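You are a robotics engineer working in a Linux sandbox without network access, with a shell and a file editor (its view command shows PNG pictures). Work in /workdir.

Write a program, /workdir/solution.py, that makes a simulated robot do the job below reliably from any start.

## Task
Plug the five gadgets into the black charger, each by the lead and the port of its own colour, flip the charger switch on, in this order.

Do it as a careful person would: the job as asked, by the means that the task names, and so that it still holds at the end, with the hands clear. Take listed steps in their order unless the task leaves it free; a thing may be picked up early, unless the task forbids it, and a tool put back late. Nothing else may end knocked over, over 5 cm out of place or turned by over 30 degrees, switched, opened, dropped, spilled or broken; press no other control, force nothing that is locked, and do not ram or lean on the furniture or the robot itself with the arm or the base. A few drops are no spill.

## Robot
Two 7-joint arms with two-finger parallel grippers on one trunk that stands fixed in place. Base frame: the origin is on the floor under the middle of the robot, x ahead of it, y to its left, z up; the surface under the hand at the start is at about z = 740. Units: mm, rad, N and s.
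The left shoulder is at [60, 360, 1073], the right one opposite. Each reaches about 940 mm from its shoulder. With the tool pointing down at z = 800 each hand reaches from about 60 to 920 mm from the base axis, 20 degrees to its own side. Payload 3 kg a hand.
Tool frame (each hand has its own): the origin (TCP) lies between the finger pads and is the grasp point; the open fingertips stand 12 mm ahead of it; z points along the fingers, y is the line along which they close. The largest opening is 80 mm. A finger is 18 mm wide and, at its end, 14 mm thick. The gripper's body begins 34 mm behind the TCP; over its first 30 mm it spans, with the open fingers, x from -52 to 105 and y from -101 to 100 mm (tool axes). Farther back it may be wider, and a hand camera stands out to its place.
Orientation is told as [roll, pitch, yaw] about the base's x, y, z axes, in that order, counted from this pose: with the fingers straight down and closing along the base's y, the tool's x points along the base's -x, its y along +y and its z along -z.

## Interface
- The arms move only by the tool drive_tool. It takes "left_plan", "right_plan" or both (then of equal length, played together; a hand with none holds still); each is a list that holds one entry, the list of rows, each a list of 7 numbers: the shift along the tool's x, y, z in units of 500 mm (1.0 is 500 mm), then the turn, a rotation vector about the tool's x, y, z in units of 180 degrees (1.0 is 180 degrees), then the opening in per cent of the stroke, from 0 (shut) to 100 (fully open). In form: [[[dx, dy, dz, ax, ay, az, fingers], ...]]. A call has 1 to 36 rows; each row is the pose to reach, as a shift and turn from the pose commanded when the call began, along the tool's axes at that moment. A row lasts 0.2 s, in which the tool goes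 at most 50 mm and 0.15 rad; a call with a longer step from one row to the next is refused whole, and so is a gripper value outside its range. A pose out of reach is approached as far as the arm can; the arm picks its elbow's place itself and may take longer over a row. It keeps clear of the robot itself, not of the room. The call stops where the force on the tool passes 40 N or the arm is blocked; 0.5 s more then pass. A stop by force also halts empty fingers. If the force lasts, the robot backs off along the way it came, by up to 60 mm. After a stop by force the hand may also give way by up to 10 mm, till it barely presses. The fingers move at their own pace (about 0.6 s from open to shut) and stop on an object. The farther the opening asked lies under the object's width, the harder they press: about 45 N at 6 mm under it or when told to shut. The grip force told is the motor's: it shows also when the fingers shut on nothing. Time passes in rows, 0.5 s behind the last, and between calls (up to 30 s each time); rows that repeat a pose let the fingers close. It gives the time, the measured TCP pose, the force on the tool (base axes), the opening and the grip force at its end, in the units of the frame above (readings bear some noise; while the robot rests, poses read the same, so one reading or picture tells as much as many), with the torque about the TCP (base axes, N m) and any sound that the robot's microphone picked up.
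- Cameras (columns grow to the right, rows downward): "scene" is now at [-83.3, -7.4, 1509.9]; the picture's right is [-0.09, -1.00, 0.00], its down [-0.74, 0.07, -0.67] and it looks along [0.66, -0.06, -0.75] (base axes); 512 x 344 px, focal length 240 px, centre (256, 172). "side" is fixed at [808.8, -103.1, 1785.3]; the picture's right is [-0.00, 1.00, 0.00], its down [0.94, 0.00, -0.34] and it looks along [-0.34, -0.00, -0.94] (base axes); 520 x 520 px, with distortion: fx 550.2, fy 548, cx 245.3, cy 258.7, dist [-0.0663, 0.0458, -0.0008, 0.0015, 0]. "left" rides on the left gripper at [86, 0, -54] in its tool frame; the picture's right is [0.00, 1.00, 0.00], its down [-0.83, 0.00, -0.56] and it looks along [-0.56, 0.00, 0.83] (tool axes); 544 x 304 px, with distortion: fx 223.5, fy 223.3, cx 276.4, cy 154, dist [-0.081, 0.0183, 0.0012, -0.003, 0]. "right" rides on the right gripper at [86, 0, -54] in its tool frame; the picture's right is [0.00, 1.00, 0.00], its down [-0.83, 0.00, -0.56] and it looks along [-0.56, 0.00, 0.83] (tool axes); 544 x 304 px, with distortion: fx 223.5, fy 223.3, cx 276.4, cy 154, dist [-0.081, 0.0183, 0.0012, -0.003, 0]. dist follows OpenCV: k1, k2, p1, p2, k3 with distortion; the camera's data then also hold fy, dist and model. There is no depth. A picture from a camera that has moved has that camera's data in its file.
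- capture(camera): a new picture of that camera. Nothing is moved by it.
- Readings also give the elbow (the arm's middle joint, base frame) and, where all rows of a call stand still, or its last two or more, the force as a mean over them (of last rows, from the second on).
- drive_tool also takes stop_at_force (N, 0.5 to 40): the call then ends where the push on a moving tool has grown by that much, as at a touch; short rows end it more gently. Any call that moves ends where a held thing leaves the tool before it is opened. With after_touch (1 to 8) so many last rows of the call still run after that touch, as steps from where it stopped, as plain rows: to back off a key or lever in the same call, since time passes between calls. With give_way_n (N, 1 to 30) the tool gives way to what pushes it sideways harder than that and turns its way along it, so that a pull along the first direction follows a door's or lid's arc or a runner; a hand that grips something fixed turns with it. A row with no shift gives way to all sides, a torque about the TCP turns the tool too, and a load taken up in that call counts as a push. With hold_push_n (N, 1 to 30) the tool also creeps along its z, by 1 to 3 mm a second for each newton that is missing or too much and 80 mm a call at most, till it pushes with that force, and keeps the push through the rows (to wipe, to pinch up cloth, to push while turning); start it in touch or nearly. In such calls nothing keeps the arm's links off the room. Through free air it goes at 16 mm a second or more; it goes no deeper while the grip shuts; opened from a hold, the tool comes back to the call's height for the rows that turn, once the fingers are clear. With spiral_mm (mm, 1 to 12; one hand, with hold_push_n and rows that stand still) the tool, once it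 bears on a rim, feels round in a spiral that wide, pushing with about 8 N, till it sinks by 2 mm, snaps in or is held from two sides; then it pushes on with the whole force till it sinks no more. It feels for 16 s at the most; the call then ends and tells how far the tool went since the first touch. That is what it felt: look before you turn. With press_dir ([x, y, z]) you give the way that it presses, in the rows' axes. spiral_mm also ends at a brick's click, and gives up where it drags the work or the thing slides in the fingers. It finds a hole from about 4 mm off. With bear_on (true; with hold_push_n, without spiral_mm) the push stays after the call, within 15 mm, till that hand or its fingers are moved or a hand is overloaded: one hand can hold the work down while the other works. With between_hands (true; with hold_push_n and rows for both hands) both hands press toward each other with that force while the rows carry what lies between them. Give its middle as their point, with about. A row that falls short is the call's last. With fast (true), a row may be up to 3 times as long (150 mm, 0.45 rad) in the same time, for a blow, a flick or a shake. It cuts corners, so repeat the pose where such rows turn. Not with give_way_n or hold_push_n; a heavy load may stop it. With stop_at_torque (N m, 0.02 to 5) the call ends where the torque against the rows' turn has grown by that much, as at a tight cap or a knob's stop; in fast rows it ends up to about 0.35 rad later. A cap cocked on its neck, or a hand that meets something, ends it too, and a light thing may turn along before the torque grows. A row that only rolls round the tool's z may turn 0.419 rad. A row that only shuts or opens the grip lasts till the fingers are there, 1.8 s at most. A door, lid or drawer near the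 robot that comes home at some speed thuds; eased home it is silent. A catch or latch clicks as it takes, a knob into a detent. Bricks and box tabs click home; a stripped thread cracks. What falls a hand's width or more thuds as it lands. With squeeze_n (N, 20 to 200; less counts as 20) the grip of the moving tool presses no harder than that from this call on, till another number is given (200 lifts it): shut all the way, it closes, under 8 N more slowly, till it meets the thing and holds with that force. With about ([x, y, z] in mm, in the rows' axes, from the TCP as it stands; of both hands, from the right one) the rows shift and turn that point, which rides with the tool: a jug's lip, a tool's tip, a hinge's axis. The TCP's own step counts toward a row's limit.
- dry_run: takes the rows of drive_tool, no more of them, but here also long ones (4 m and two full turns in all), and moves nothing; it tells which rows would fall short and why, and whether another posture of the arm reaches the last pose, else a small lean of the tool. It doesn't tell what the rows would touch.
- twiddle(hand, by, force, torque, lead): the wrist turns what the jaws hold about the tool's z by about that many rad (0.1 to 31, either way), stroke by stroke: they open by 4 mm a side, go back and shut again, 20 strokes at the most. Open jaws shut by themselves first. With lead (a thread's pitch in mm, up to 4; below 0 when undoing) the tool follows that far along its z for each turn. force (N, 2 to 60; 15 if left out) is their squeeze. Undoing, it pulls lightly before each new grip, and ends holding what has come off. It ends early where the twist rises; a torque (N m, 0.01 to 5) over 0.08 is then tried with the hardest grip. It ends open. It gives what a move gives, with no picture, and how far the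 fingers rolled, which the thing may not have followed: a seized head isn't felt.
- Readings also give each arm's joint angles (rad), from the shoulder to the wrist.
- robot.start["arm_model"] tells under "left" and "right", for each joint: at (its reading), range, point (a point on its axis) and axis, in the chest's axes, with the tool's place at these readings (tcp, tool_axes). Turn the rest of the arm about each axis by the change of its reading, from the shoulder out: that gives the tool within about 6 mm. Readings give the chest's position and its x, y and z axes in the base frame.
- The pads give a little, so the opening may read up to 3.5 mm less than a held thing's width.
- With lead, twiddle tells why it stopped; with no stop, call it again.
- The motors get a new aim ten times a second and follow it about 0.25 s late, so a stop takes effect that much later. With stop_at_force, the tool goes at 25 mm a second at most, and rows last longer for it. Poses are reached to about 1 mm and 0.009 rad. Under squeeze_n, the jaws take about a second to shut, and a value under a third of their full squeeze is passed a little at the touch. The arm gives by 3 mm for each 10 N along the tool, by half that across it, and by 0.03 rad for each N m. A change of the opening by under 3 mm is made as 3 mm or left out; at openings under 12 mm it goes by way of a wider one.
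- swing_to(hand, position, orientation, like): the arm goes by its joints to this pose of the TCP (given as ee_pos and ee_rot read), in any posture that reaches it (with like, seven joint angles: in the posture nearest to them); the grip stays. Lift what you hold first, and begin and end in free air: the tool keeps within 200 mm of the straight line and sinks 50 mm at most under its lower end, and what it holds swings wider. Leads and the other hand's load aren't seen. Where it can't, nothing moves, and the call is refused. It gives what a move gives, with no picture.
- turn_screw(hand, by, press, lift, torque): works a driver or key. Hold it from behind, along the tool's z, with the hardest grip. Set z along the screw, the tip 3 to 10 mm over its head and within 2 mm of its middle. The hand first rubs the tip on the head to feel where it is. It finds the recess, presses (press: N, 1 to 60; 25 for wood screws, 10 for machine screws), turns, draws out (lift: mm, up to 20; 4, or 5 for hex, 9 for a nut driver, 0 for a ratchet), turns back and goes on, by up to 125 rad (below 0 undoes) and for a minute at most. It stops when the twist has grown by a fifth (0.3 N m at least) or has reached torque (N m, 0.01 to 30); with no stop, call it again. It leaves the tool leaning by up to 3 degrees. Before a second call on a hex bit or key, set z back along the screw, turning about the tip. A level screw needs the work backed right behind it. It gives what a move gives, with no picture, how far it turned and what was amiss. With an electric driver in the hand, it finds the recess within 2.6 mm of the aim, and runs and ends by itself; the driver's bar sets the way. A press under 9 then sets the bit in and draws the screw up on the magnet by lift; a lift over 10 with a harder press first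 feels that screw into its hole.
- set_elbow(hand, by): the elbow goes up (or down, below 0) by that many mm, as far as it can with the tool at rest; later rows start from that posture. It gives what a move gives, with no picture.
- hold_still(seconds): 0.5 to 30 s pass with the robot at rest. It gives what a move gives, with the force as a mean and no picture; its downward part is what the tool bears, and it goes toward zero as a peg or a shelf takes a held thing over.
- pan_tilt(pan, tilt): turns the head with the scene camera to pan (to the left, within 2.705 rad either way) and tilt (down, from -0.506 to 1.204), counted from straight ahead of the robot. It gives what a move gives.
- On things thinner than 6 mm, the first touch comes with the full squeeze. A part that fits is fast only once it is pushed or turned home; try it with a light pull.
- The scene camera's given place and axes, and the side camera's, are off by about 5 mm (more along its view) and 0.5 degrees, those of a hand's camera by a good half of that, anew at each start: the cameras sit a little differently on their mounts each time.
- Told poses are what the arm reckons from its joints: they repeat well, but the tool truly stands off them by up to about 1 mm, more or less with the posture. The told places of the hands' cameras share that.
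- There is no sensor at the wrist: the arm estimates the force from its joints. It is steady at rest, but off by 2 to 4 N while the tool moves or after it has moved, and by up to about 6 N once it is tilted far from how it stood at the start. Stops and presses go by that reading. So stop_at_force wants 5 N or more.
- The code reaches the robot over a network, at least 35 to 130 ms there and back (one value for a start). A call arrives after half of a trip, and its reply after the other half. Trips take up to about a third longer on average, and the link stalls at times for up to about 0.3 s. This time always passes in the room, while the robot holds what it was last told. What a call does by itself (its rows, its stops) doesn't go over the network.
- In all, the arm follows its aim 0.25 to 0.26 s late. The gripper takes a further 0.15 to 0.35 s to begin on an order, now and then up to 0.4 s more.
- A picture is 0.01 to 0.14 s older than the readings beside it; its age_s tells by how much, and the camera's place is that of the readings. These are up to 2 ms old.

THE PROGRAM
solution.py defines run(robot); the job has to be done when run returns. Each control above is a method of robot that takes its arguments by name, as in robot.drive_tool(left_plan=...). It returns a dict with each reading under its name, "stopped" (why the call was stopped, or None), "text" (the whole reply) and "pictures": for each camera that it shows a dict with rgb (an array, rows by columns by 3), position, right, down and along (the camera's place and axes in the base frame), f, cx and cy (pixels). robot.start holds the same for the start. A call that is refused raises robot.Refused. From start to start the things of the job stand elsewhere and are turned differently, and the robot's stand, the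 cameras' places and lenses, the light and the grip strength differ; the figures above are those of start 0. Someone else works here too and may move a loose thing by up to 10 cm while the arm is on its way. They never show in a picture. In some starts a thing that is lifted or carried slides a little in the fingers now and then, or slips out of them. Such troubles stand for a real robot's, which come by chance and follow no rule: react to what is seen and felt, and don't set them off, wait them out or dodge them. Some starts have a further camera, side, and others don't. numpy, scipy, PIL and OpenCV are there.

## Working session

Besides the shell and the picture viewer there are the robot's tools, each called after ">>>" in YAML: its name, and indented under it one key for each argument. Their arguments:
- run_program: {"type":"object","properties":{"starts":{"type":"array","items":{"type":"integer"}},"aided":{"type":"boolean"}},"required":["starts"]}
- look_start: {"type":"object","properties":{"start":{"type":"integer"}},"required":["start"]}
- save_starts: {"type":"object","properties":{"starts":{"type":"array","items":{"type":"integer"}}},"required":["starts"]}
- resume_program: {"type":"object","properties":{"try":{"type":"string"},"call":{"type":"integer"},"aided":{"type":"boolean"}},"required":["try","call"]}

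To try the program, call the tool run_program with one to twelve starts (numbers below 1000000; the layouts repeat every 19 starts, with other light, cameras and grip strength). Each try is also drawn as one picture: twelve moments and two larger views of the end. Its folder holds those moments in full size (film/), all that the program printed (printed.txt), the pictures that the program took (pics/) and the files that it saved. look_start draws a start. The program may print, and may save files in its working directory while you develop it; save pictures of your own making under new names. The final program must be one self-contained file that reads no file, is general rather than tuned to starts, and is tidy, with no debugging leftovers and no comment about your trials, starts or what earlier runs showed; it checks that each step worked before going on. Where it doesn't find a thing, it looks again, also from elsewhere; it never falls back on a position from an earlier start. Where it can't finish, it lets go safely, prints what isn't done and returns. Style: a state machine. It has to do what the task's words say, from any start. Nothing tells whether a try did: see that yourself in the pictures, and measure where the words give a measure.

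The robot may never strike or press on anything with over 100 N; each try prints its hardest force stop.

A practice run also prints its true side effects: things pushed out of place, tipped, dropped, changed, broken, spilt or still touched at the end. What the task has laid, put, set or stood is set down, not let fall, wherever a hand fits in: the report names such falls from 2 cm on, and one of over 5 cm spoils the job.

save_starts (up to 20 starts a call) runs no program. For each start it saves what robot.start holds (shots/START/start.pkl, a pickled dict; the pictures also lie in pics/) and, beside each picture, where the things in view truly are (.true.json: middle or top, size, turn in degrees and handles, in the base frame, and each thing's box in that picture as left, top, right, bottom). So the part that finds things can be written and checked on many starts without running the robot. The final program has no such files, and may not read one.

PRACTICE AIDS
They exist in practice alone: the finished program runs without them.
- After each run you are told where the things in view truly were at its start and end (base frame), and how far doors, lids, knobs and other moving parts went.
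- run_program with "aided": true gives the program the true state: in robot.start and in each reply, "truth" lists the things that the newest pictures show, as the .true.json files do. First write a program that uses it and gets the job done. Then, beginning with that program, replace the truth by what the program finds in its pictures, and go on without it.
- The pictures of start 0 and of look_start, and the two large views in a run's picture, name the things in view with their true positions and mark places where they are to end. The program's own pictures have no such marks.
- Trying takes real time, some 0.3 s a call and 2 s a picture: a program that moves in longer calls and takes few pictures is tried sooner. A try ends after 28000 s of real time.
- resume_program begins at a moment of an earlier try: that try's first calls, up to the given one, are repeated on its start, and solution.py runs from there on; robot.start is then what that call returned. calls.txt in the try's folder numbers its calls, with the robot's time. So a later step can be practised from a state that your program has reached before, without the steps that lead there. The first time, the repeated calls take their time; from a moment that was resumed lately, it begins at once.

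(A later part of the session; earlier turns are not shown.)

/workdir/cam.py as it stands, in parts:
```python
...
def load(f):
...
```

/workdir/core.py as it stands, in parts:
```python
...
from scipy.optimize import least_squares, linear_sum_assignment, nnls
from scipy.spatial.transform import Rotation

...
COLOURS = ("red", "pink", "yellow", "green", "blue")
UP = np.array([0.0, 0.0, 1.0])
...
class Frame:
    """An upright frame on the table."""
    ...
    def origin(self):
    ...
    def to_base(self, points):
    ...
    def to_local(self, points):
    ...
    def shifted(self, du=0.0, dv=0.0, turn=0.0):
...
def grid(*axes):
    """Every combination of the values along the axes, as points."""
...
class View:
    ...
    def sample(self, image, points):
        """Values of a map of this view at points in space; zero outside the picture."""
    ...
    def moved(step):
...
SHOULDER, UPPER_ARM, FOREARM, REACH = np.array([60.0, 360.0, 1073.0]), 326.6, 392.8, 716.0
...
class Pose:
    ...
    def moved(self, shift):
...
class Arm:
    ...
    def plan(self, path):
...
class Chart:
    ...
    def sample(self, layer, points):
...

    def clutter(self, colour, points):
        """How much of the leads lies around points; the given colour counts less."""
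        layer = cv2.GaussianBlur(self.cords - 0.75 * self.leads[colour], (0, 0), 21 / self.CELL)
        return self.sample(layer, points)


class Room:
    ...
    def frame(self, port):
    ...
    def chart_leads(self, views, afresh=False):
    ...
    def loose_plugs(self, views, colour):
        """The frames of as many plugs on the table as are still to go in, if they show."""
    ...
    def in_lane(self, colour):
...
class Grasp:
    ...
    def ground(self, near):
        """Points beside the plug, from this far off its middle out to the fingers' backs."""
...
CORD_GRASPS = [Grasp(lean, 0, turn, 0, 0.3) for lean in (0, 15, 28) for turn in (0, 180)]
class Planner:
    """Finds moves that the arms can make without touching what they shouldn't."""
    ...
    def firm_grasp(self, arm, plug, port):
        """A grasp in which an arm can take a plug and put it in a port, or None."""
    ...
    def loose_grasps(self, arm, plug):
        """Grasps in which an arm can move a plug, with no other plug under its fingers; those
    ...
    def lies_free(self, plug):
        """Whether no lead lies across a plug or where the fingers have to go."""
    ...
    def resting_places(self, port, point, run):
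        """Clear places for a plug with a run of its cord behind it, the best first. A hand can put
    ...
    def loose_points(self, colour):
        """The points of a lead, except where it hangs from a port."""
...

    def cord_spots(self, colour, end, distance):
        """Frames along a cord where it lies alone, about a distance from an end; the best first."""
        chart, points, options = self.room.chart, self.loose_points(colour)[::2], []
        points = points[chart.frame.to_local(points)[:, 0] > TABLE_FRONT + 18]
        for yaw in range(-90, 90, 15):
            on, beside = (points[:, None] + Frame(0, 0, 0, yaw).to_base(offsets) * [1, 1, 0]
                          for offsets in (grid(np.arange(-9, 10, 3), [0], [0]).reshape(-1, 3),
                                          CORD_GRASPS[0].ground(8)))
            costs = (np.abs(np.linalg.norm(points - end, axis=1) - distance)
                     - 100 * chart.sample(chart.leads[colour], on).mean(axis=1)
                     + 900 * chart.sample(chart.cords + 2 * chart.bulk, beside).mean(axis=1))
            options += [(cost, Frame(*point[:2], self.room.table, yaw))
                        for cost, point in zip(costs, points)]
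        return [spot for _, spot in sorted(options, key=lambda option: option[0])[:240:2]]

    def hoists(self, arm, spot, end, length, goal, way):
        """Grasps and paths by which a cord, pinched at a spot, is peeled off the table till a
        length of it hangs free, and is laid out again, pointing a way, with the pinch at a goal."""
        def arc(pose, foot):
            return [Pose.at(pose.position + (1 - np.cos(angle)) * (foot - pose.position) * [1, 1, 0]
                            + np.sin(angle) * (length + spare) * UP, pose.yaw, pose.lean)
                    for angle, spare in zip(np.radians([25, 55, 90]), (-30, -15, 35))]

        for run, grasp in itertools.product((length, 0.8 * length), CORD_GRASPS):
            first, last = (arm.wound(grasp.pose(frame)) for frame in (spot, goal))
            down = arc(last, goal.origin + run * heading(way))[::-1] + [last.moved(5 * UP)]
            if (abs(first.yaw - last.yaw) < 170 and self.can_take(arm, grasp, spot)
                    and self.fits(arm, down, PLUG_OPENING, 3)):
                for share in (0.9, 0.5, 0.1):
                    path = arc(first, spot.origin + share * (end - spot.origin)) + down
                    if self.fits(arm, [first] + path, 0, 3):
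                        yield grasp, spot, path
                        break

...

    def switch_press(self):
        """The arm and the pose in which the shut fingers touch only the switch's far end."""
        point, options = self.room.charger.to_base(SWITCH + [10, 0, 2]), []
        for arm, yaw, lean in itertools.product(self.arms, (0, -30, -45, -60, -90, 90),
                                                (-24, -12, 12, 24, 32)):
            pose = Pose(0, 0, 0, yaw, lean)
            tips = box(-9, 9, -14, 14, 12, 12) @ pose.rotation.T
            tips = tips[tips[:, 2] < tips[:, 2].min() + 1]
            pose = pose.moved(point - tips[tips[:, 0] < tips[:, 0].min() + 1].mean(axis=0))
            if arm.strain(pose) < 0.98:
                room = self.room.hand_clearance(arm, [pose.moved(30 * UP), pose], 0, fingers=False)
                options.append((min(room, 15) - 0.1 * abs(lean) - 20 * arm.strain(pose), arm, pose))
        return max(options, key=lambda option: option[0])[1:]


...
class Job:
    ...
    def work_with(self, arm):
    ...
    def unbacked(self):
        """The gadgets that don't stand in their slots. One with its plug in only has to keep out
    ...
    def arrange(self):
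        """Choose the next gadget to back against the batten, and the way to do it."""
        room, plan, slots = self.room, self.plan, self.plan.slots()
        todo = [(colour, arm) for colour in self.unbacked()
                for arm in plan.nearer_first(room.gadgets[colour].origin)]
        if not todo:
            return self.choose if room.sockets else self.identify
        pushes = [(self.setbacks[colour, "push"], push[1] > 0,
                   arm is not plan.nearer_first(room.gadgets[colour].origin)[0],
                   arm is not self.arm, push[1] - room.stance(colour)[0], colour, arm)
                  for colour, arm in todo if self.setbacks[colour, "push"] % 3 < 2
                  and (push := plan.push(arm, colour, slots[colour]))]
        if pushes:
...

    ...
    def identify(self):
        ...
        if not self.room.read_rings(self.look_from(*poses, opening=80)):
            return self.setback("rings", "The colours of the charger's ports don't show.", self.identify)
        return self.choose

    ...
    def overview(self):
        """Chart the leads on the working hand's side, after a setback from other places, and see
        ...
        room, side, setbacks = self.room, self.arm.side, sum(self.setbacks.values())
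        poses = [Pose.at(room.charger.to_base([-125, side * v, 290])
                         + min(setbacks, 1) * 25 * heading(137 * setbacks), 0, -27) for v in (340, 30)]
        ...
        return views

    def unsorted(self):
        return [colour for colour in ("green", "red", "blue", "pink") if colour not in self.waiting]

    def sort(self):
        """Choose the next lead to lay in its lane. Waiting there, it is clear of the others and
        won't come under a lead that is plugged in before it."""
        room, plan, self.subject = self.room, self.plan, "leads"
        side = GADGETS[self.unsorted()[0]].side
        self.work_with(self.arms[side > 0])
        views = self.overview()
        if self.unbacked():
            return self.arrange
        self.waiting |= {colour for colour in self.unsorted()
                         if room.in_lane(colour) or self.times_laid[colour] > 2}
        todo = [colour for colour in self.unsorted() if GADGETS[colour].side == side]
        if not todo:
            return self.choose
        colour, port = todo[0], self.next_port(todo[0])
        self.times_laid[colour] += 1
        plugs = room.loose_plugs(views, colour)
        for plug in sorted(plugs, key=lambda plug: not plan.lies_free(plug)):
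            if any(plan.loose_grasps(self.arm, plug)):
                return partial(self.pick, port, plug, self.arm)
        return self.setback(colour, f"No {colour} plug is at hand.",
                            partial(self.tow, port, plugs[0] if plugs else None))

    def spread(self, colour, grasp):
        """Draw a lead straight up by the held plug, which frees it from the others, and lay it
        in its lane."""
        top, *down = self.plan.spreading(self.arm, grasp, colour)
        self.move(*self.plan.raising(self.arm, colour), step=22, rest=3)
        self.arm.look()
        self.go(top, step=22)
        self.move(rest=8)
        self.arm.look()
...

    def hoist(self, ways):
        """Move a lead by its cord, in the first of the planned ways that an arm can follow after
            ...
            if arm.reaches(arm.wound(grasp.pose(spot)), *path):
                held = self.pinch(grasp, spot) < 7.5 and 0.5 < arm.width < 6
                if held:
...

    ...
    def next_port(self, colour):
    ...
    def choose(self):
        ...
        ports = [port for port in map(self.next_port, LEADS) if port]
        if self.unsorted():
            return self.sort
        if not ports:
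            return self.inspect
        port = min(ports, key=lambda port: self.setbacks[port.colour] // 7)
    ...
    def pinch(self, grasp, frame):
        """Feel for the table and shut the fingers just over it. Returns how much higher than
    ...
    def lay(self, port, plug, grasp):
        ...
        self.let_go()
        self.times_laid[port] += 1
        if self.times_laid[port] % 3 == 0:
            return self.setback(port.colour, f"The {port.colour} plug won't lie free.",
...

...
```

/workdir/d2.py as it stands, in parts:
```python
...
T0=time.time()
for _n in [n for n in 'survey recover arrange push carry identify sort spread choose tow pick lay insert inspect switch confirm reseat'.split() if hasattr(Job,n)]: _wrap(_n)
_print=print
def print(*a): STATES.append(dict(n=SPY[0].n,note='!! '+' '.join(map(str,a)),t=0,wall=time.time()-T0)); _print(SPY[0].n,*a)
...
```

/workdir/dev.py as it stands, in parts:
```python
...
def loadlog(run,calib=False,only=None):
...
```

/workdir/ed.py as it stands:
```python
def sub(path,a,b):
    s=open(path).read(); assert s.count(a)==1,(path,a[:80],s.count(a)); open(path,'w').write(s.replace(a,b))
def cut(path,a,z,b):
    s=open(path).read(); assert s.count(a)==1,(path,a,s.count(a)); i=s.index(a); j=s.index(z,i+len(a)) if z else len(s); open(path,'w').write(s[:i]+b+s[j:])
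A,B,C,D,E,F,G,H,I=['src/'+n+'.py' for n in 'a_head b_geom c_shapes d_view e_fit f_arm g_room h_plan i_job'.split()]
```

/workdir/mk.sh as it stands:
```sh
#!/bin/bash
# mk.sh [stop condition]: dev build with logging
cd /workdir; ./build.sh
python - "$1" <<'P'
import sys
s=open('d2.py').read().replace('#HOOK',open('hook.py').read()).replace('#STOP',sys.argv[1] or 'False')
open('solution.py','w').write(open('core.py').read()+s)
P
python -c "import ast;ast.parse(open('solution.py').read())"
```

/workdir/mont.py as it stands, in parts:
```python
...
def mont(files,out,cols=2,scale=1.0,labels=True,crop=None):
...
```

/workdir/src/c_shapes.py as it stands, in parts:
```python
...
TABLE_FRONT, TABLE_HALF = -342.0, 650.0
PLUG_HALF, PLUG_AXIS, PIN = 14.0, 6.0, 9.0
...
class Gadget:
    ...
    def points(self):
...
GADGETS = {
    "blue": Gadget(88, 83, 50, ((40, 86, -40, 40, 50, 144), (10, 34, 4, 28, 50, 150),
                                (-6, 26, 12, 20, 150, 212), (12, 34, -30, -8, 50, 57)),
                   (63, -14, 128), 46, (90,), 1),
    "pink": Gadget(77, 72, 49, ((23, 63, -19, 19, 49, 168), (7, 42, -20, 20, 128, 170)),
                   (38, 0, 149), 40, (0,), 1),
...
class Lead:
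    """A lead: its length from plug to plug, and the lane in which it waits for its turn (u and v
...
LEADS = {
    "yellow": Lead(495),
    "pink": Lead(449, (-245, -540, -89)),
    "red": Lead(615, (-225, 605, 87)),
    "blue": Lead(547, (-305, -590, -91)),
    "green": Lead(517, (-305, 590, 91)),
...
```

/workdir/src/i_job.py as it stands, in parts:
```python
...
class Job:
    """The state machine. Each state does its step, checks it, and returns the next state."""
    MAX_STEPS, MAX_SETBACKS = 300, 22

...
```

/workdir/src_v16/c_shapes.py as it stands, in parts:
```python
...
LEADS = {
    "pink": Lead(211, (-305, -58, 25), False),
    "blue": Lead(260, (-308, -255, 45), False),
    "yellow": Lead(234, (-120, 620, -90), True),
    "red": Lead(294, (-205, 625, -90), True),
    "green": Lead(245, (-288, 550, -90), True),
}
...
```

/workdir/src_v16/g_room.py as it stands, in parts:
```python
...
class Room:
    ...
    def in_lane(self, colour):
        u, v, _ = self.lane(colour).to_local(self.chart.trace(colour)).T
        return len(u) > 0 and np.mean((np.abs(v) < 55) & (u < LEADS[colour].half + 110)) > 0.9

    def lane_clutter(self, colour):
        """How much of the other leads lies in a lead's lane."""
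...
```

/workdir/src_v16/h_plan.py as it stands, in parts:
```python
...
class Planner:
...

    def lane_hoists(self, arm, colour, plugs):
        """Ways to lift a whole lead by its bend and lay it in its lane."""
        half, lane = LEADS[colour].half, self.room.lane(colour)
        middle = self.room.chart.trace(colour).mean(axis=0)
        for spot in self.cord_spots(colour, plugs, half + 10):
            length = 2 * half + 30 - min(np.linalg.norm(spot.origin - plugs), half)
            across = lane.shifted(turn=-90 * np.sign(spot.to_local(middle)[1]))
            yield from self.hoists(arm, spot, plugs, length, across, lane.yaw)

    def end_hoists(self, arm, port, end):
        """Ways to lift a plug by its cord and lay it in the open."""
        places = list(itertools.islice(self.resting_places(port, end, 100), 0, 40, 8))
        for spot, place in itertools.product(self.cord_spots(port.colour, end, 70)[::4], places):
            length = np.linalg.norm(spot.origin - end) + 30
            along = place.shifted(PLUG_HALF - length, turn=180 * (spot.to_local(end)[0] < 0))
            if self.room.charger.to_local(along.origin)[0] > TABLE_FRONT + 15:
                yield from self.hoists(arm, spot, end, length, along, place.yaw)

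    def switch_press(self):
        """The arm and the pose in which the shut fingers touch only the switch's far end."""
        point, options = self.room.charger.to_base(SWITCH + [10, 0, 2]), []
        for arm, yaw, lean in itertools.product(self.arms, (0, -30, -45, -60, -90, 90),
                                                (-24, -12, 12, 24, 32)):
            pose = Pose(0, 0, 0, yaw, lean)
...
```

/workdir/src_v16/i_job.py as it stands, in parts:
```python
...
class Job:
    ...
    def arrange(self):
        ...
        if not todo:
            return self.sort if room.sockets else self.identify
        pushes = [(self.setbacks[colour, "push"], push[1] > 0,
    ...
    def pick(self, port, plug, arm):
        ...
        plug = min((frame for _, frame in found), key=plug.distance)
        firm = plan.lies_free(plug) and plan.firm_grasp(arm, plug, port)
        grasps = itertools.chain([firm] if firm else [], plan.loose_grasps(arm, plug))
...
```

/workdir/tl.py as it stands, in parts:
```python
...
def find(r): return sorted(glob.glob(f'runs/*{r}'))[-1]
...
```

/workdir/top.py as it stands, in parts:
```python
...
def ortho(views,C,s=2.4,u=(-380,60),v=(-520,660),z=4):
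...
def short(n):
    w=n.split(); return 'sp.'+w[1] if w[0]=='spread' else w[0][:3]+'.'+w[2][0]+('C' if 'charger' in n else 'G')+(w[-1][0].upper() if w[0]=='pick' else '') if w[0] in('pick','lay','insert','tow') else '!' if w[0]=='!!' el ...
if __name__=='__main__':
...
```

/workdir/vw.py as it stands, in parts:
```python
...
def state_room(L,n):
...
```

```bash
cd /workdir && cat > t34.py <<'P'
import sys,pickle,numpy as np
from tl import find
def show(r,a,b,maxd=2):
    L=pickle.load(open(find(r)+'/log.pkl','rb')); k=0; print('==',r)
    for n,name,kw,o in L['calls']:
        if a<=n<=b:
            if name in('drive_tool','set_elbow'):
                h=kw.get('hand') or ('left' if 'left_plan' in kw else 'right'); k=0
                print(n,name[:5],np.round(o[h+'_ee_pos']),np.degrees(o[h+'_ee_rot']).round(),'q',np.degrees(o[h+'_joint angles']).round(),(o['stopped'] or '')[:110], 'OOR' if 'out of reach' in o['text'] else '')
            elif name=='dry_run':
                k+=1
                if k<=maxd: print(n,o['text'][:230])
if __name__=='__main__': show(sys.argv[1],*map(int,sys.argv[2:]))
P
python t34.py 017_start4 143 157 1; python t34.py 017_start4 413 421;  python t34.py 017_start4 503 530 1; python t34.py 017_start9 168 175;  python t34.py 017_start7 326 333
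```

```text
== 017_start4
143 drive [ 350.   63. 1286.] [  8. -17. -71.] q [-82.  47. 147. 125. -32.  79.   2.]  
145 left hand would fall short: row 7, 8 (row 7: joint 3, 7 at its end (1 is at the shoulder); short by 11.0 mm and 0.506 rad; another posture of the arm reaches the last pose)
146 set_e [ 350.   63. 1286.] [  8. -17. -71.] q [-52.  66. 140. 122. -53.  98.  19.]  
147 left hand would fall short: row 7, 8 (row 7: joint 3, 7 at its end (1 is at the shoulder); short by 11.0 mm and 0.506 rad; another posture of the arm reaches the last pose)
148 set_e [ 350.   63. 1287.] [  8. -17. -71.] q [-107.   39.  161.  127.  -16.   72.  -11.]  OOR
149 left hand would fall short: row 7, 8 (row 7: joint 3, 7 at its end (1 is at the shoulder); short by 11.0 mm and 0.506 rad; another posture of the arm reaches the last pose)
151 drive [ 350.   63. 1346.] [ 0.  0. 10.] q [-85.  27. 146.  99. -15. 104.  70.]  
152 set_e [ 350.   63. 1347.] [-0.  0. 10.] q [-97.  24. 153.  99. -11. 102.  66.]  OOR
153 left hand would fall short: row 4, 5 (row 4: joint 3, 7 at its end (1 is at the shoulder); short by 27.0 mm and 0.489 rad; another posture of the arm reaches the last pose)
154 set_e [ 350.   62. 1346.] [-0. -0. 10.] q [-40.  52. 134.  96. -40. 118.  95.]  
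155 left hand would fall short: row 4, 5 (row 4: joint 3, 7 at its end (1 is at the shoulder); short by 27.0 mm and 0.489 rad; another posture of the arm reaches the last pose)
156 drive [ 350.   63. 1259.] [-0. -0. 10.] q [-44.  60. 132. 112. -44. 110.  98.]  
157 drive [ 350.   62. 1171.] [-0.  0. 10.] q [-47.  67. 127. 126. -49. 102. 100.]  
== 017_start4
413 drive [ 388. -120.  800.] [  0. -15. 103.] q [-18.  20.  46. 157.   1.   6. -78.]  
414 drive [ 427. -209. 1274.] [-16.  -4. 103.] q [-116.   45.  153.  129.  -24.   77.  -59.]  
415 drive [ 430. -217. 1317.] [-18.  -3. 103.] q [-116.   44.  154.  122.  -24.   82.  -61.]  
417 every row is in reach
418 drive [ 358. -128. 1320.] [  1.   7. -21.] q [-100.   33.  150.  108.   -9.  102.   73.]  
419 drive [ 333.  -95. 1322.] [  8.  11. -66.] q [-114.   38.  164.  119.   -4.   86.  118.]  OOR
420 drive [ 333.  -96. 1234.] [  8.  11. -66.] q [-115.   42.  162.  134.   -6.   74.  118.]  
421 drive [ 333.  -96. 1145.] [  8.  11. -66.] q [-116.   42.  160.  147.   -7.   61.  118.]  
== 017_start4
503 drive [ 312. -160.  769.] [  0. -15.  86.] q [ 133.  -40. -127.  157. -107.   17.   19.]  
504 drive [ 312. -160.  754.] [  0. -15.  86.] q [ 134.  -44. -129.  156. -111.   19.   21.]  
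505 drive [ 312. -160.  755.] [  0. -15.  86.] q [ 134.  -44. -129.  156. -111.   19.   21.]  
506 drive [ 312. -160.  755.] [  0. -15.  86.] q [ 134.  -44. -129.  156. -111.   19.   21.]  
507 drive [ 313. -160.  800.] [  0. -15.  86.] q [ 129.  -31. -122.  161.  -94.   11.   11.]  
508 drive [ 312. -163.  810.] [ -0. -15.  86.] q [ 127.  -28. -119.  163.  -90.    9.    8.]  OOR
509 drive [ 313. -163.  755.] [ -0. -15.  86.] q [ 133.  -44. -129.  156. -112.   19.   21.]  
510 drive [ 312. -164.  754.] [ -0. -15.  86.] q [ 133.  -44. -130.  156. -112.   19.   21.]  
511 drive [ 312. -175.  798.] [ -0. -15.  86.] q [ 129.  -29. -124.  162.  -96.    9.   11.]  
512 right hand would fall short: row 2, 3, 4, 5 (row 2: the arm would meet the robot's body; short by 156.0 mm and 0.471 rad; another posture of the arm reaches the last pose)
== 017_start9
168 drive [ 509.  163. 1247.] [  20.    0. -117.] q [-74.  57. 128. 120. -54.  84. -55.]  
169 drive [ 515.  168. 1287.] [  22.    2. -117.] q [-73.  55. 131. 115. -54.  87. -58.]  
171 every row is in reach
172 drive [ 458.   78. 1290.] [ 0. 10.  4.] q [-75.  14. 118.  91.  -5. 102.  47.]  
173 drive [ 425.   27. 1291.] [-13.  15.  73.] q [-120.   23.  164.  115.    1.   69.  118.]  OOR
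174 drive [ 425.   27. 1204.] [-13.  15.  73.] q [-118.   24.  161.  128.   -1.   57.  118.]  
175 drive [ 424.   27. 1117.] [-13.  15.  73.] q [-115.   22.  157.  138.   -1.   44.  117.]  
== 017_start7
326 drive [ 497. -368. 1238.] [-17.   0.  96.] q [-130.   43.  143.  129.  -29.   72.  -73.]  
327 drive [ 501. -401. 1318.] [-20.   4.  96.] q [-130.   42.  145.  118.  -31.   80.  -77.]  
329 every row is in reach
330 drive [ 479. -217. 1320.] [  5.   9. -27.] q [-121.   21.  145.   99.   -2.   99.   53.]  
331 drive [ 469. -134. 1322.] [ 17.  11. -82.] q [-130.   28.  164.  114.   -6.   72.  119.]  OOR
332 drive [ 469. -133. 1234.] [ 17.  11. -82.] q [-131.   30.  163.  129.   -7.   60.  119.]  
333 drive [ 469. -133. 1146.] [ 17.  11. -82.] q [-131.   28.  161.  141.   -8.   47.  119.]  
```

```bash
cd /workdir && python top.py 017_start7 0-9999 3 && cp v/a.png v/c.png && python top.py 017_start9 0-9999 3
```

```text
11
14
```

View /workdir/v/c.png

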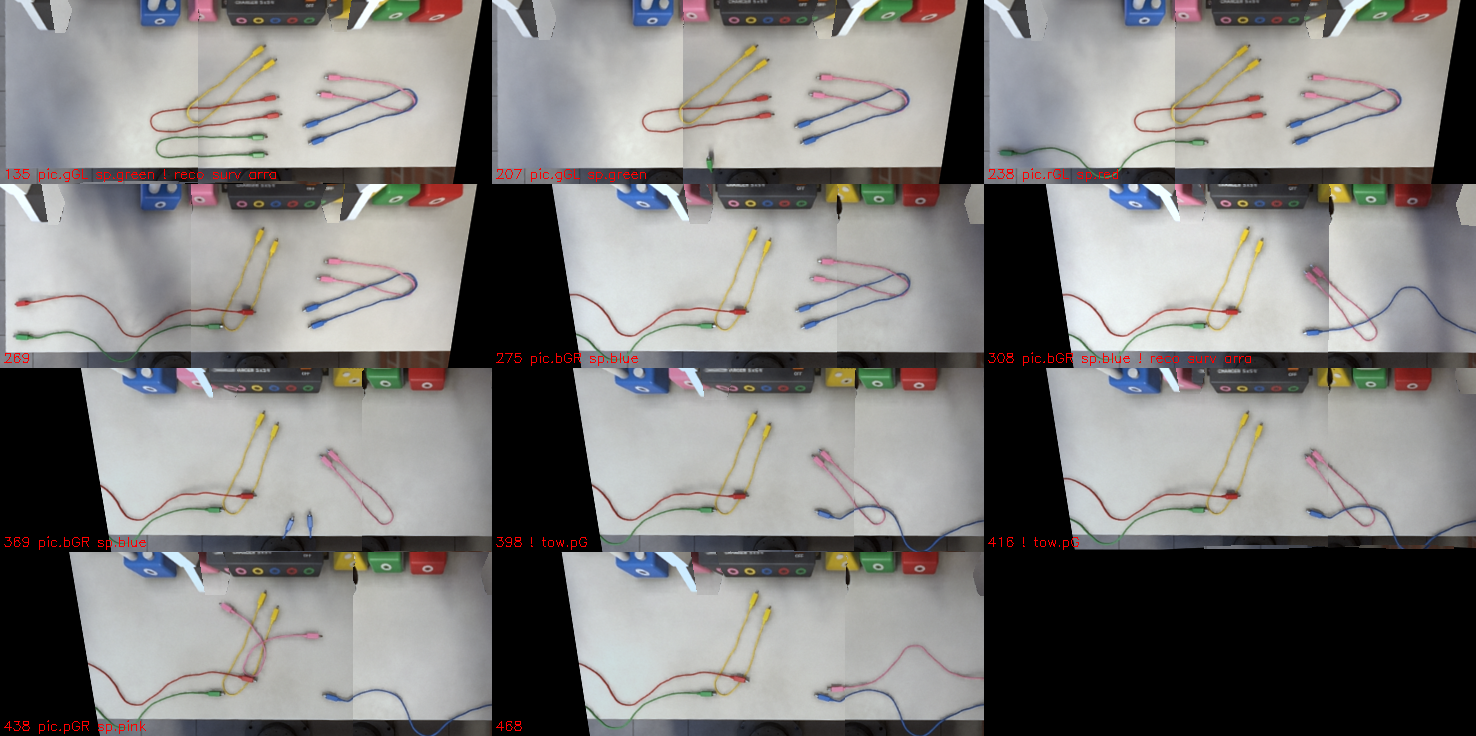

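View /workdir/v/a.png

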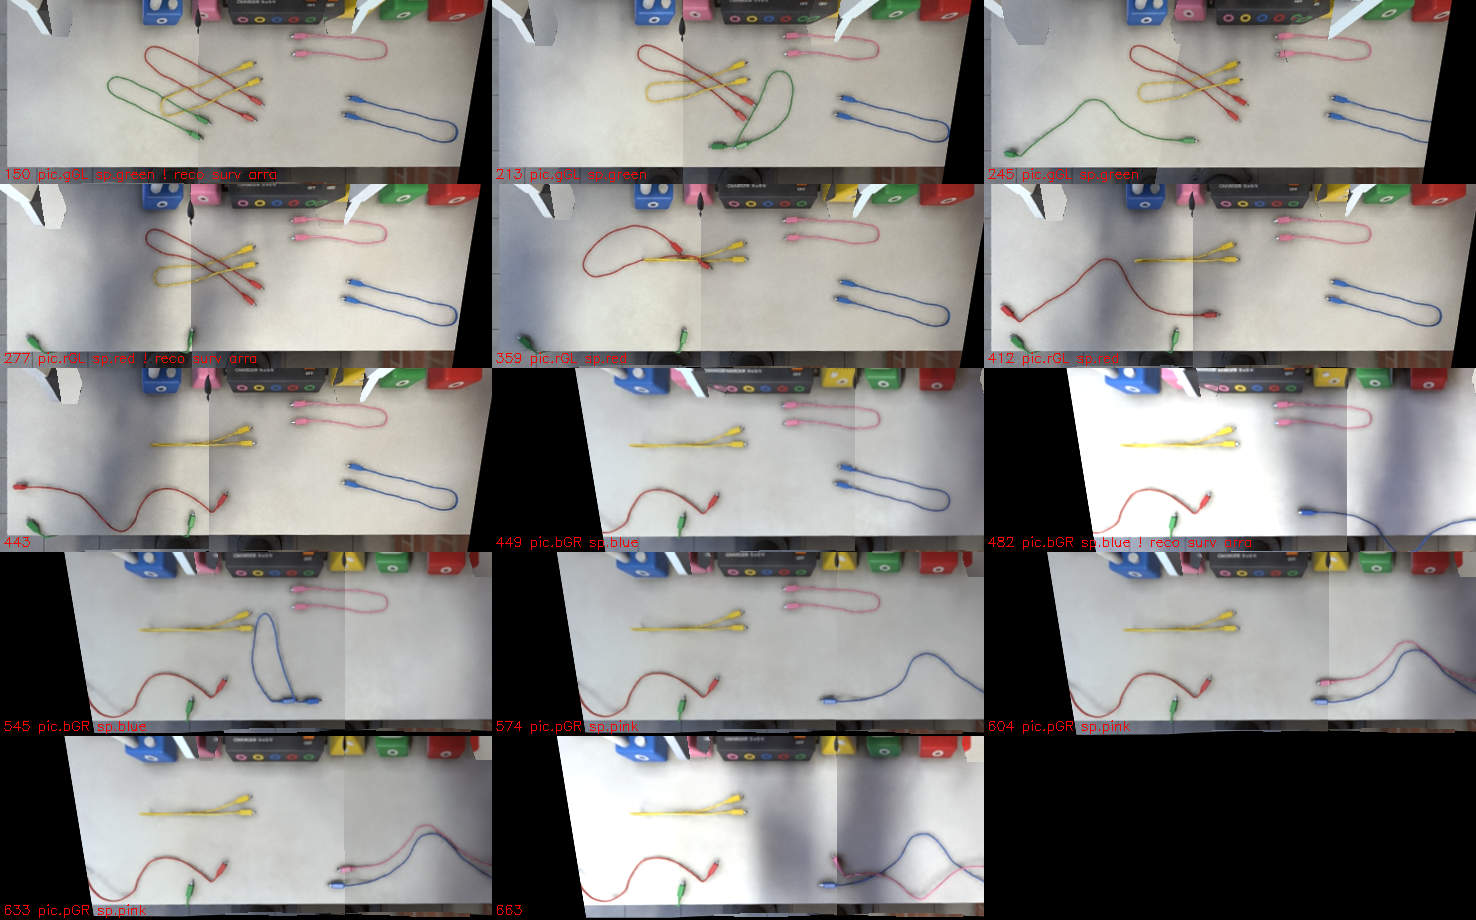

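```bash
cd /workdir && cp -r src src_v17 && cp src_v16/*.py src/ && sed -i 's/sort spread choose/sort shelve choose/' d2.py && sed -i "s/'sp.'+w\[1\] if w\[0\]=='spread'/'sh.'+w[1] if w[0]=='shelve'/" top.py && ./mk.sh "name=='choose'" && cat > t35.py <<'P'
from top import *
VS=pickle.load(open('v/ov.pkl','rb')); ims=[]
BG=dict(red=(0,0,255),pink=(255,120,255),yellow=(0,220,255),green=(0,200,0),blue=(255,80,0))
for r,(R,V) in VS.items():
    R.chart_leads(V,True); ch=R.chart; k=cv2.getStructuringElement(cv2.MORPH_ELLIPSE,(5,5))
    D={c:cv2.dilate((ch.leads[c]>0.5).astype(np.uint8),k) for c in COLOURS}
    for a,b in itertools.combinations(COLOURS,2):
        n,lab_,st,cen=cv2.connectedComponentsWithStats(D[a]&D[b])
        for i in range(1,n):
            if st[i,4]<8: continue
            y,x=int(round(cen[i][1])),int(round(cen[i][0])); p=ch.points[y,x]
            if ch.local[y,x,0]>-25: continue
            F=Frame(p[0],p[1],740,0); pts=F.to_base(grid(np.arange(18,-18,-.4),np.arange(18,-18,-.4),[3])[:,:,0])
            v=min(V,key=lambda v:np.linalg.norm((v.origin-p)[:2])); im=v.sample(v.rgb,pts); im=(im*180/np.median(im)).clip(0,255).astype(np.uint8)[...,::-1].copy()
            m=np.zeros_like(im)
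            for c in COLOURS: m=np.maximum(m,(ch.sample(ch.leads[c],pts)[...,None]*BG[c]).astype(np.uint8))
            ims.append(np.hstack([im,m]))
print(len(ims)); mont(ims[:48],'v/a.png',8,1.0)
P
python t35.py
```

```text
90
```

View /workdir/v/a.png

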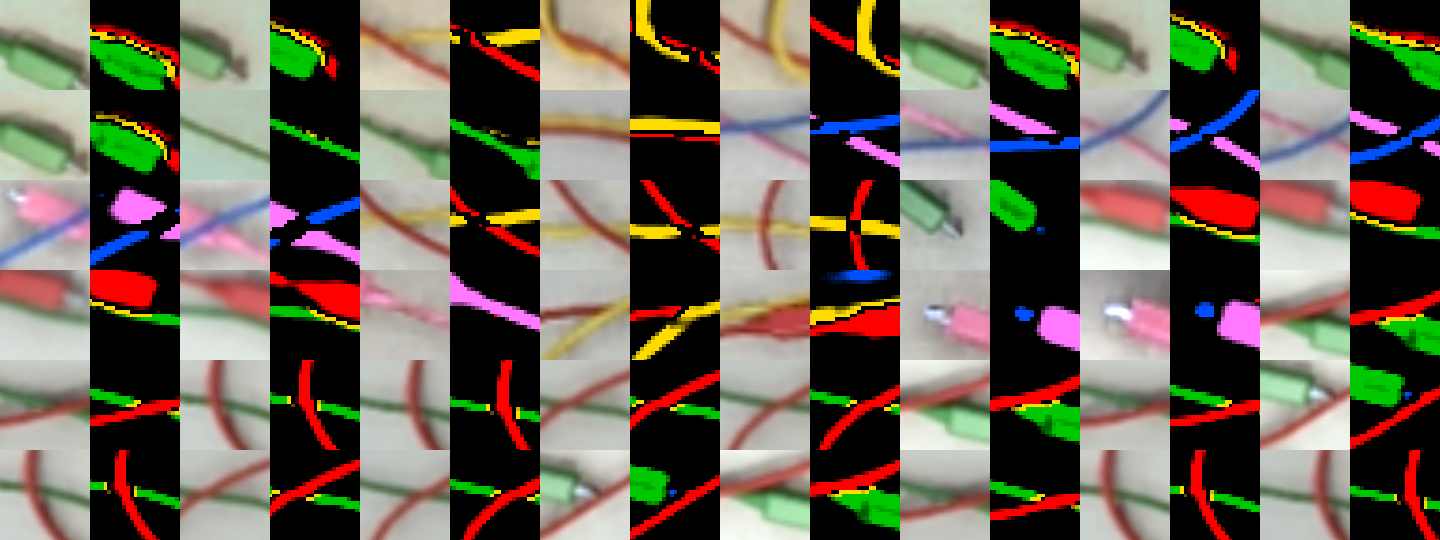

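```bash
cd /workdir && python - <<'P'
from ed import *
sub(A,'from scipy.spatial.transform','from scipy.sparse.csgraph import dijkstra\nfrom scipy.spatial.transform')
sub(C,'''    "blue": Lead(260, (-308, -255, 45), False),
    "yellow": Lead(234, (-120, 620, -90), True),
    "red": Lead(294, (-205, 625, -90), True),
    "green": Lead(245, (-288, 550, -90), True),''','''    "blue": Lead(260, (-295, -295, 48), False),
    "yellow": Lead(234, (-92, 610, -90), True),
    "red": Lead(294, (-182, 615, -90), True),
    "green": Lead(245, (-272, 560, -90), True),''')
sub(C,'(-305, -58, 25)','(-300, -58, 25)')
sub(G,'''    def clutter(self, colour, points):''','''    def buried(self, colour):
        """How much of the other leads lies in gaps of a lead, and so on top of it."""
        own = self.leads[colour]
        gaps = np.max([np.minimum(np.roll(own, (i, j), (0, 1)), np.roll(own, (-i, -j), (0, 1)))
                       for i in range(5) for j in range(-4, 5)], axis=0)
        return float(np.sum((gaps > 0.5) & (self.cords - own > 0.5)))

    def distance_to_others(self, colour, points):
        others = cv2.blur(self.cords - self.leads[colour], (3, 3)) > 0.5
        distances = cv2.distanceTransform((~others).astype(np.uint8), cv2.DIST_L2, 3)
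        return self.sample(distances, points) * self.CELL

    def clutter(self, colour, points):''')
sub(G,'np.mean((np.abs(v) < 55) & (u < LEADS[colour].half + 110)) > 0.9','np.mean((np.abs(v) < 65) & (u < LEADS[colour].half + 110)) > 0.85')
cut(H,'    def cord_spots','    def hoists','''    def runs(self, colour, ends):
        """Points of a lead, and how far along it each is from the nearest of some ends."""
        points = self.loose_points(colour)[::2]
        if not len(points):
            return points, np.zeros(0)
        hops = np.linalg.norm(points[:, None] - points, axis=2)
        starts = [np.argmin(np.linalg.norm(points - end, axis=1)) for end in ends]
        return points, dijkstra(hops + 2 * (hops - 12).clip(0), indices=starts, min_only=True)

    def cord_spots(self, colour, points, runs, best, play):
        """Where a cord can be pinched alone, within some play of the best run from its end: the
        frames along the cord with their runs, the best first."""
        chart, options = self.room.chart, []
        room = chart.distance_to_others(colour, points)
        usable = ((np.abs(runs - best) < play) & (room > 12)
                  & (chart.frame.to_local(points)[:, 0] > TABLE_FRONT + 18))
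        points, runs, room = points[usable], runs[usable], room[usable]
        for yaw in range(-90, 90, 15):
            on, beside = (points[:, None] + Frame(0, 0, 0, yaw).to_base(offsets) * [1, 1, 0]
                          for offsets in (grid(np.arange(-9, 10, 3), [0], [0]).reshape(-1, 3),
                                          CORD_GRASPS[0].ground(8)))
            costs = (np.abs(runs - best) + 4 * (30 - room).clip(0)
                     - 100 * chart.sample(chart.leads[colour], on).mean(axis=1)
                     + 900 * chart.sample(chart.cords + 2 * chart.bulk, beside).mean(axis=1))
            options += [(cost, Frame(*point[:2], self.room.table, yaw), run)
                        for cost, point, run in zip(costs, points, runs)]
        return [option[1:] for option in sorted(options, key=lambda option: option[0])[:240:2]]

''')
cut(H,'    def lane_hoists','    def switch_press','''    def lane_hoists(self, arm, colour, plugs):
        """Ways to lift a whole lead by its bend and lay it in its lane. There are none if the bend
        stands on edge, for it would then hook round a finger."""
        half, lane = LEADS[colour].half + 13, self.room.lane(colour)
        points, runs = self.runs(colour, plugs)
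        bend = points[np.abs(runs - min(runs.max(initial=0), half)) < 50]
        if len(bend) < 10 or np.linalg.eigvalsh(np.cov(bend[:, :2].T))[0] < 6.5 ** 2:
            return
        for spot, run in self.cord_spots(colour, points, runs, half, 130):
            across = lane.shifted(turn=-90 * np.sign(spot.to_local(bend.mean(axis=0))[1]))
            yield from self.hoists(arm, spot, np.mean(plugs, axis=0), half + abs(half - run) + 15,
                                   across, lane.yaw)

    def end_hoists(self, arm, port, end):
        """Ways to lift a plug by its cord and lay it in the open."""
        places = list(itertools.islice(self.resting_places(port, end, 100), 0, 40, 8))
        spots = self.cord_spots(port.colour, *self.runs(port.colour, [end]), 70, 200)
        for (spot, run), place in itertools.product(spots[::4], places):
            along = place.shifted(PLUG_HALF - run - 30, turn=180 * (spot.to_local(end)[0] < 0))
            if self.room.charger.to_local(along.origin)[0] > TABLE_FRONT + 15:
                yield from self.hoists(arm, spot, end, run + 30, along, place.yaw)

''')
sub(H,'[last.moved(5 * UP)]','[last.moved(15 * UP)]')
sub(I,'to_base([-125, side * v, 290])','to_base([-105, side * v, 290])')
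cut(I,'    def sort(self):','    def hoist(self, ways):','''    def unsorted(self):
        return [colour for colour in reversed(LEADS) if colour not in self.waiting]

    def sort(self):
        """Choose the next lead to lay in its lane, the uppermost first. Waiting there, it is clear
        of the others and won't come under a lead that is plugged in before it."""
        room, side, self.subject = self.room, GADGETS[self.unsorted()[0]].side, "leads"
        self.work_with(self.arms[side > 0])
        views = self.overview()
        if self.unbacked():
            return self.arrange
        self.waiting |= {colour for colour in self.unsorted()
                         if room.in_lane(colour) or self.times_laid[colour] > 3}
        todo = [colour for colour in self.unsorted() if GADGETS[colour].side == side]
        if not todo:
            return self.choose
        colour = min(todo, key=lambda colour: room.chart.buried(colour) + 100 * room.lane_clutter(colour)
                     + 10 * self.times_laid[colour])
        return partial(self.shelve, colour, room.loose_plugs(views, colour))

    def shelve(self, colour, plugs):
        """Lift a lead by its bend and lay it in its lane. Where the bend can't be taken, first
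        draw one end aside."""
        plan, port, self.subject = self.plan, self.next_port(colour), (colour, "lane")
        self.times_laid[colour] += 1
        if plugs and self.hoist(partial(plan.lane_hoists, colour=colour,
                                        plugs=[plug.origin for plug in plugs])):
            return self.sort
        for plug in sorted(plugs, key=lambda plug: not plan.lies_free(plug)):
            if any(plan.loose_grasps(self.arm, plug)):
                return partial(self.pick, port, plug, self.arm)
        return partial(self.tow, port, plugs[0] if plugs else None)

''')
sub(I,'''self.pinch(grasp, spot) < 7.5 and''','''self.pinch(grasp, spot) < 2 and''')
sub(I,'''            return self.sort if room.sockets else self.identify''','''            return self.choose if room.sockets else self.identify''')
sub(I,'''self.identify)
        return self.sort''','''self.identify)
        return self.choose''')
sub(I,'''        if not ports:
            return self.inspect''','''        if self.unsorted():
            return self.sort
        if not ports:
            return self.inspect''')
sub(I,'''        firm = plan.lies_free(plug) and plan.firm_grasp(arm, plug, port)''','''        firm = not self.unsorted() and plan.lies_free(plug) and plan.firm_grasp(arm, plug, port)''')
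sub(I,'''        self.times_laid[port] += 1
''','''        if self.unsorted():
            return self.sort
        self.times_laid[port] += 1
''')
P
./mk.sh "name=='choose' and not job.unsorted()"; cat > t30.py <<'P'
from top import *
class A(Arm):
    def __init__(s,side): s.side=side; s.shoulder=SHOULDER*[1,side,1]; s.hand='LR'[side<0]
def rep(r,R,V,cs=LEADS):
    R.chart_leads(V,True); P=Planner(R,[A(1),A(-1)]); o=[]
    for c in cs:
        pl=[p.origin for p in R.loose_plugs(V,c)]; arm=P.arms[GADGETS[c].side>0]
        if not pl: o.append(c[0]+' noplug'); continue
        pts,runs=P.runs(c,pl); half=LEADS[c].half+13; b=pts[np.abs(runs-min(runs.max(),half))<50]
        w=next(P.lane_hoists(arm,c,pl),None)
        o.append(f"{c[0]}{len(pl)} b{R.chart.buried(c):.0f} max{runs.max()-half:+.0f} s{np.linalg.eigvalsh(np.cov(b[:,:2].T))[0]**.5:.0f} "+('NONE' if w is None else f"off{w[2][2].z-752-35-half-15:.0f}")+(' L' if R.in_lane(c) else ''))
    print(r,' | '.join(o))
if len(sys.argv)==1:
    for r,(R,V) in pickle.load(open('v/ov.pkl','rb')).items(): rep(r[-3:],R,V)
else:
    for r in sys.argv[1:]:
        L=loadlog(find(r),only=lambda i,x:x['note'].startswith('sort')); S=L['extra']; st=[s['n'] for s in S if s['note'].startswith('sort')]; G={}
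        for v in L['V']: G.setdefault(max(n for n in st if n<v.n),[]).append(v)
        for n,vs in G.items(): rep(f'{r[-1]}/{n}',state_room(L,n),vs,('yellow','red','green') if max(v.origin[1] for v in vs)>150 else ('pink','blue'))
P
python t30.py; python t30.py 016_start7 016_start9
```

```text
209 p2 b0 max-10 s13 off14 | b2 b0 max-6 s13 off7 | y2 b9 max-3 s12 off29 | r2 b9 max-2 s12 off4 | g2 b0 max-4 s13 off6
210 p2 b4 max+7 s14 off1 | b2 b0 max+0 s10 off0 | y2 b0 max-7 s12 off25 | r2 b0 max-2 s12 off5 | g2 b0 max-5 s13 off12
211 p2 b0 max-6 s13 off7 | b2 b0 max-3 s13 off5 | y2 b0 max-4 s13 off7 | r2 b0 max-3 s8 off7 | g2 b0 max-4 s12 off13
212 p2 b0 max-6 s13 off8 | b2 b0 max-3 s13 off5 | y2 b0 max-6 s13 off9 | r2 b0 max-9 s12 off10 | g2 b1 max+9 s13 off1
213 p2 b0 max-5 s13 off10 | b2 b0 max-4 s13 off4 | y2 b0 max-6 s10 off6 | r2 b0 max+11 s12 off2 | g2 b0 max-33 s2 NONE
214 p2 b0 max-5 s13 off9 | b2 b0 max+11 s10 off2 | y2 b3 max-5 s13 off8 | r2 b0 max-5 s10 off24 | g2 b0 max+13 s17 off1
215 p2 b2 max-10 s13 off53 | b2 b0 max+6 s14 off53 | y2 b1 max-5 s12 off40 | r2 b0 max+11 s15 off74 | g2 b0 max-89 s1 NONE
216 p2 b1 max+2 s10 off99 | b2 b0 max+12 s8 off76 | y2 b4 max-4 s13 off8 | r2 b0 max-4 s13 off11 | g2 b0 max-8 s13 off10
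217 p2 b2 max-6 s13 off11 | b2 b0 max-5 s12 off6 | y2 b0 max-6 s13 off11 | r2 b1 max-3 s13 off4 | g2 b0 max-4 s12 off6
218 p2 b0 max-9 s13 off13 | b2 b0 max-64 s14 off75 | y2 b9 max-4 s13 off9 | r2 b3 max+3 s13 off1 | g2 b5 max-0 s12 off13
7/132 y2 b5 max-6 s12 off9 | r2 b0 max-2 s13 off4 | g2 b0 max-3 s13 off6
7/158 y2 b0 max-8 s2 NONE | r2 b0 max-9 s11 off11 L | g2 b0 max+3 s13 off2
7/181 y2 b0 max-11 s3 NONE | r2 b0 max+28 s14 off1 L | g2 b4 max+92 s11 off3 L
7/204 y2 b35 max-116 s10 off125 | r2 b0 max+50 s15 off2 L | g2 b3 max+91 s11 off2 L
7/227 y2 b8 max-115 s2 NONE | r2 b0 max-9 s10 off10 L | g2 b0 max+91 s11 off4 L
7/251 y1 b0 max-4 s11 off40 | r2 b0 max+40 s13 off2 L | g2 b0 max+92 s11 off5 L
7/276 y2 b0 max-5 s13 off6 L | r2 b0 max-3 s11 off7 L | g2 b0 max+92 s11 off3 L
7/299 y2 b2 max-7 s13 off9 L | r2 b0 max-7 s10 off8 | g2 b3 max+115 s6 NONE L
7/309 p2 b0 max+20 s11 off97 | b2 b1 max+3 s11 off75
7/335 p2 b1 max-7 s11 off101 L | b2 b0 max+5 s8 off39
7/358 p2 b11 max+20 s2 NONE | b2 b0 max-3 s11 off67
7/381 p2 b6 max+33 s2 NONE | b2 b0 max-2 s8 off86
7/405 p2 b8 max+20 s3 NONE | b2 b0 max+10 s11 off88
9/168 y2 b14 max-5 s12 off11 | r2 b3 max+4 s13 off4 | g2 b7 max-4 s13 off8
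9/191 y2 b6 max-20 s2 NONE | r2 b2 max+4 s14 off2 | g2 b0 max-7 s11 off8 L
9/214 y2 b2 max-48 s13 off62 | r2 b0 max-6 s13 off8 | g2 b10 max-5 s11 off6 L
9/237 y2 b27 max-53 s17 off68 | r2 b0 max-4 s11 off5 L | g2 b15 max+23 s16 off1 L
9/260 y2 b0 max-6 s11 off37 L | r2 b0 max-5 s12 off12 L | g2 b0 max-6 s11 off8 L
9/283 y2 b0 max-6 s10 off40 L | r2 b0 max-6 s12 off15 L | g2 b0 max-6 s11 off7 L
9/306 y2 b0 max-7 s11 off39 L | r2 b0 max-6 s12 off14 L | g2 b0 max-6 s11 off7 L
9/329 y2 b0 max-14 s10 off16 L | r2 b0 max-6 s12 off13 L | g2 b1 max-7 s11 off10 L
9/335 p2 b0 max-5 s13 off9 | b2 b0 max-4 s13 off10
9/370 p2 b0 max-5 s12 off6 L | b2 b0 max-6 s12 off7
9/393 p2 b0 max-3 s11 off5 L | b2 b0 max-3 s11 off6
9/416 p2 b0 max-5 s11 off5 L | b2 b0 max-3 s10 off5
9/439 p2 b0 max-4 s12 off5 L | b2 b0 max-2 s10 off5
```

```bash
cd /workdir && python - <<'P'
from ed import *
sub(G,'for i in range(5) for j in range(-4, 5)]','for i in range(8) for j in range(-7, 8)]')
P
./mk.sh "name=='choose' and not job.unsorted()"; python t30.py | sed 's/max[-+0-9]* s[0-9]* //g'; cat > t36.py <<'P'
from top import *
ims=[]
for r,(R,V) in pickle.load(open('v/ov.pkl','rb')).items():
    im=ortho(V,R.charger,1.8,u=(-360,0),v=(-430,480)); cv2.putText(im,r[-3:],(3,im.shape[0]-6),0,0.5,(0,0,255),1); ims.append(im)
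mont(ims,'v/a.png',3,1.0)
P
python t36.py
```

```text
209 p2 b0 off14 | b2 b0 off7 | y2 b19 off29 | r2 b33 off4 | g2 b2 off6
210 p2 b18 off1 | b2 b0 off0 | y2 b0 off25 | r2 b0 off5 | g2 b0 off12
211 p2 b0 off7 | b2 b0 off5 | y2 b1 off7 | r2 b1 off7 | g2 b0 off13
212 p2 b0 off8 | b2 b0 off5 | y2 b0 off9 | r2 b0 off10 | g2 b5 off1
213 p2 b0 off10 | b2 b0 off4 | y2 b1 off6 | r2 b0 off2 | g2 b0 NONE
214 p2 b0 off9 | b2 b0 off2 | y2 b9 off8 | r2 b0 off24 | g2 b17 off1
215 p2 b7 off53 | b2 b7 off53 | y2 b7 off40 | r2 b4 off74 | g2 b0 NONE
216 p2 b8 off99 | b2 b13 off76 | y2 b9 off8 | r2 b11 off11 | g2 b0 off10
217 p2 b3 off11 | b2 b0 off6 | y2 b0 off11 | r2 b1 off4 | g2 b0 off6
218 p2 b0 off13 | b2 b0 off75 | y2 b10 off9 | r2 b31 off1 | g2 b15 off13
```

View /workdir/v/a.png

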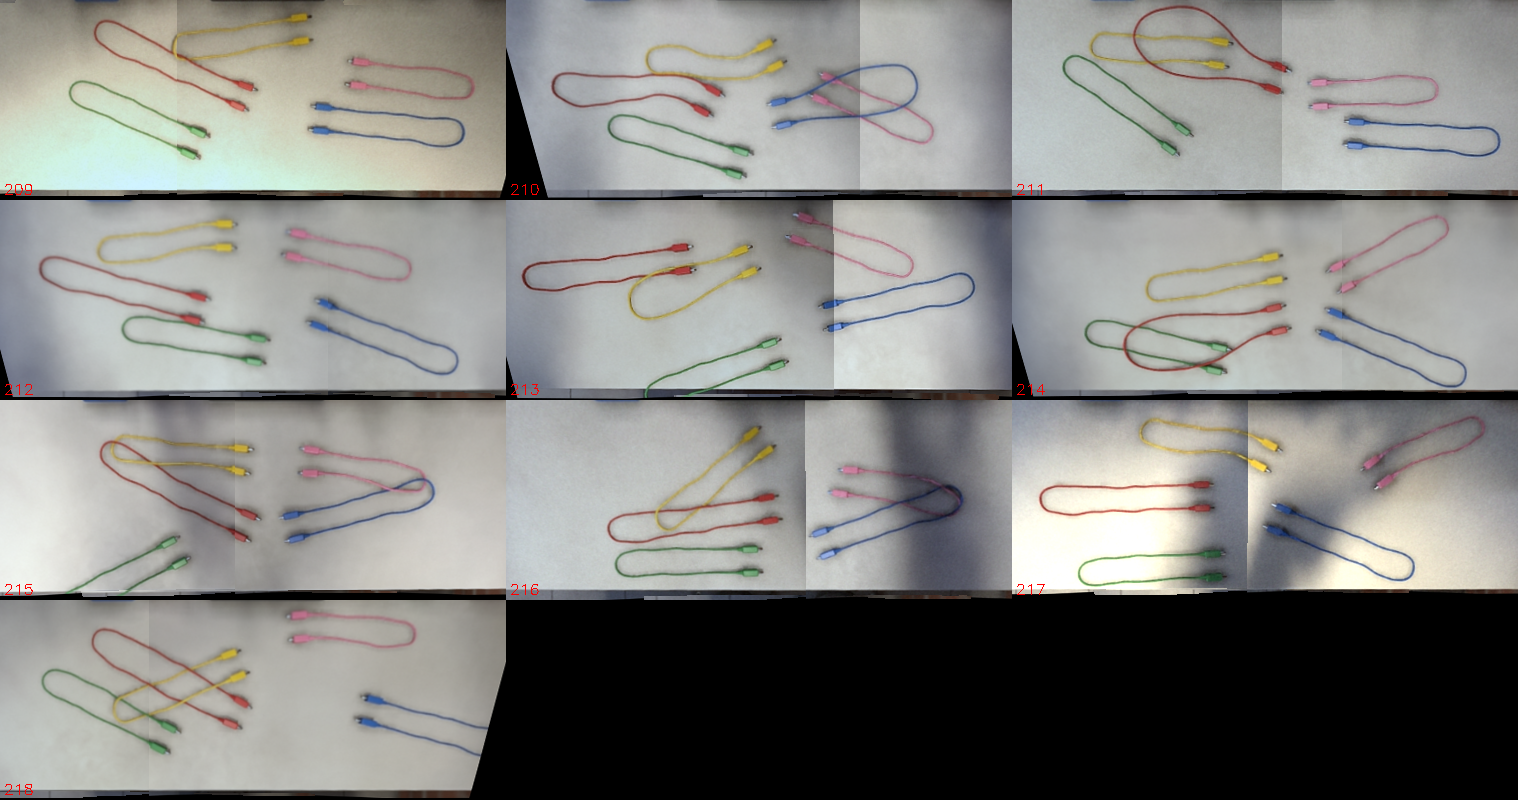

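```bash
cd /workdir && sed -i 's/MAX_STEPS, MAX_SETBACKS = 300, 22/MAX_STEPS, MAX_SETBACKS = 300, 16/' src/i_job.py && ./mk.sh ""
```

```text
(no output)
```

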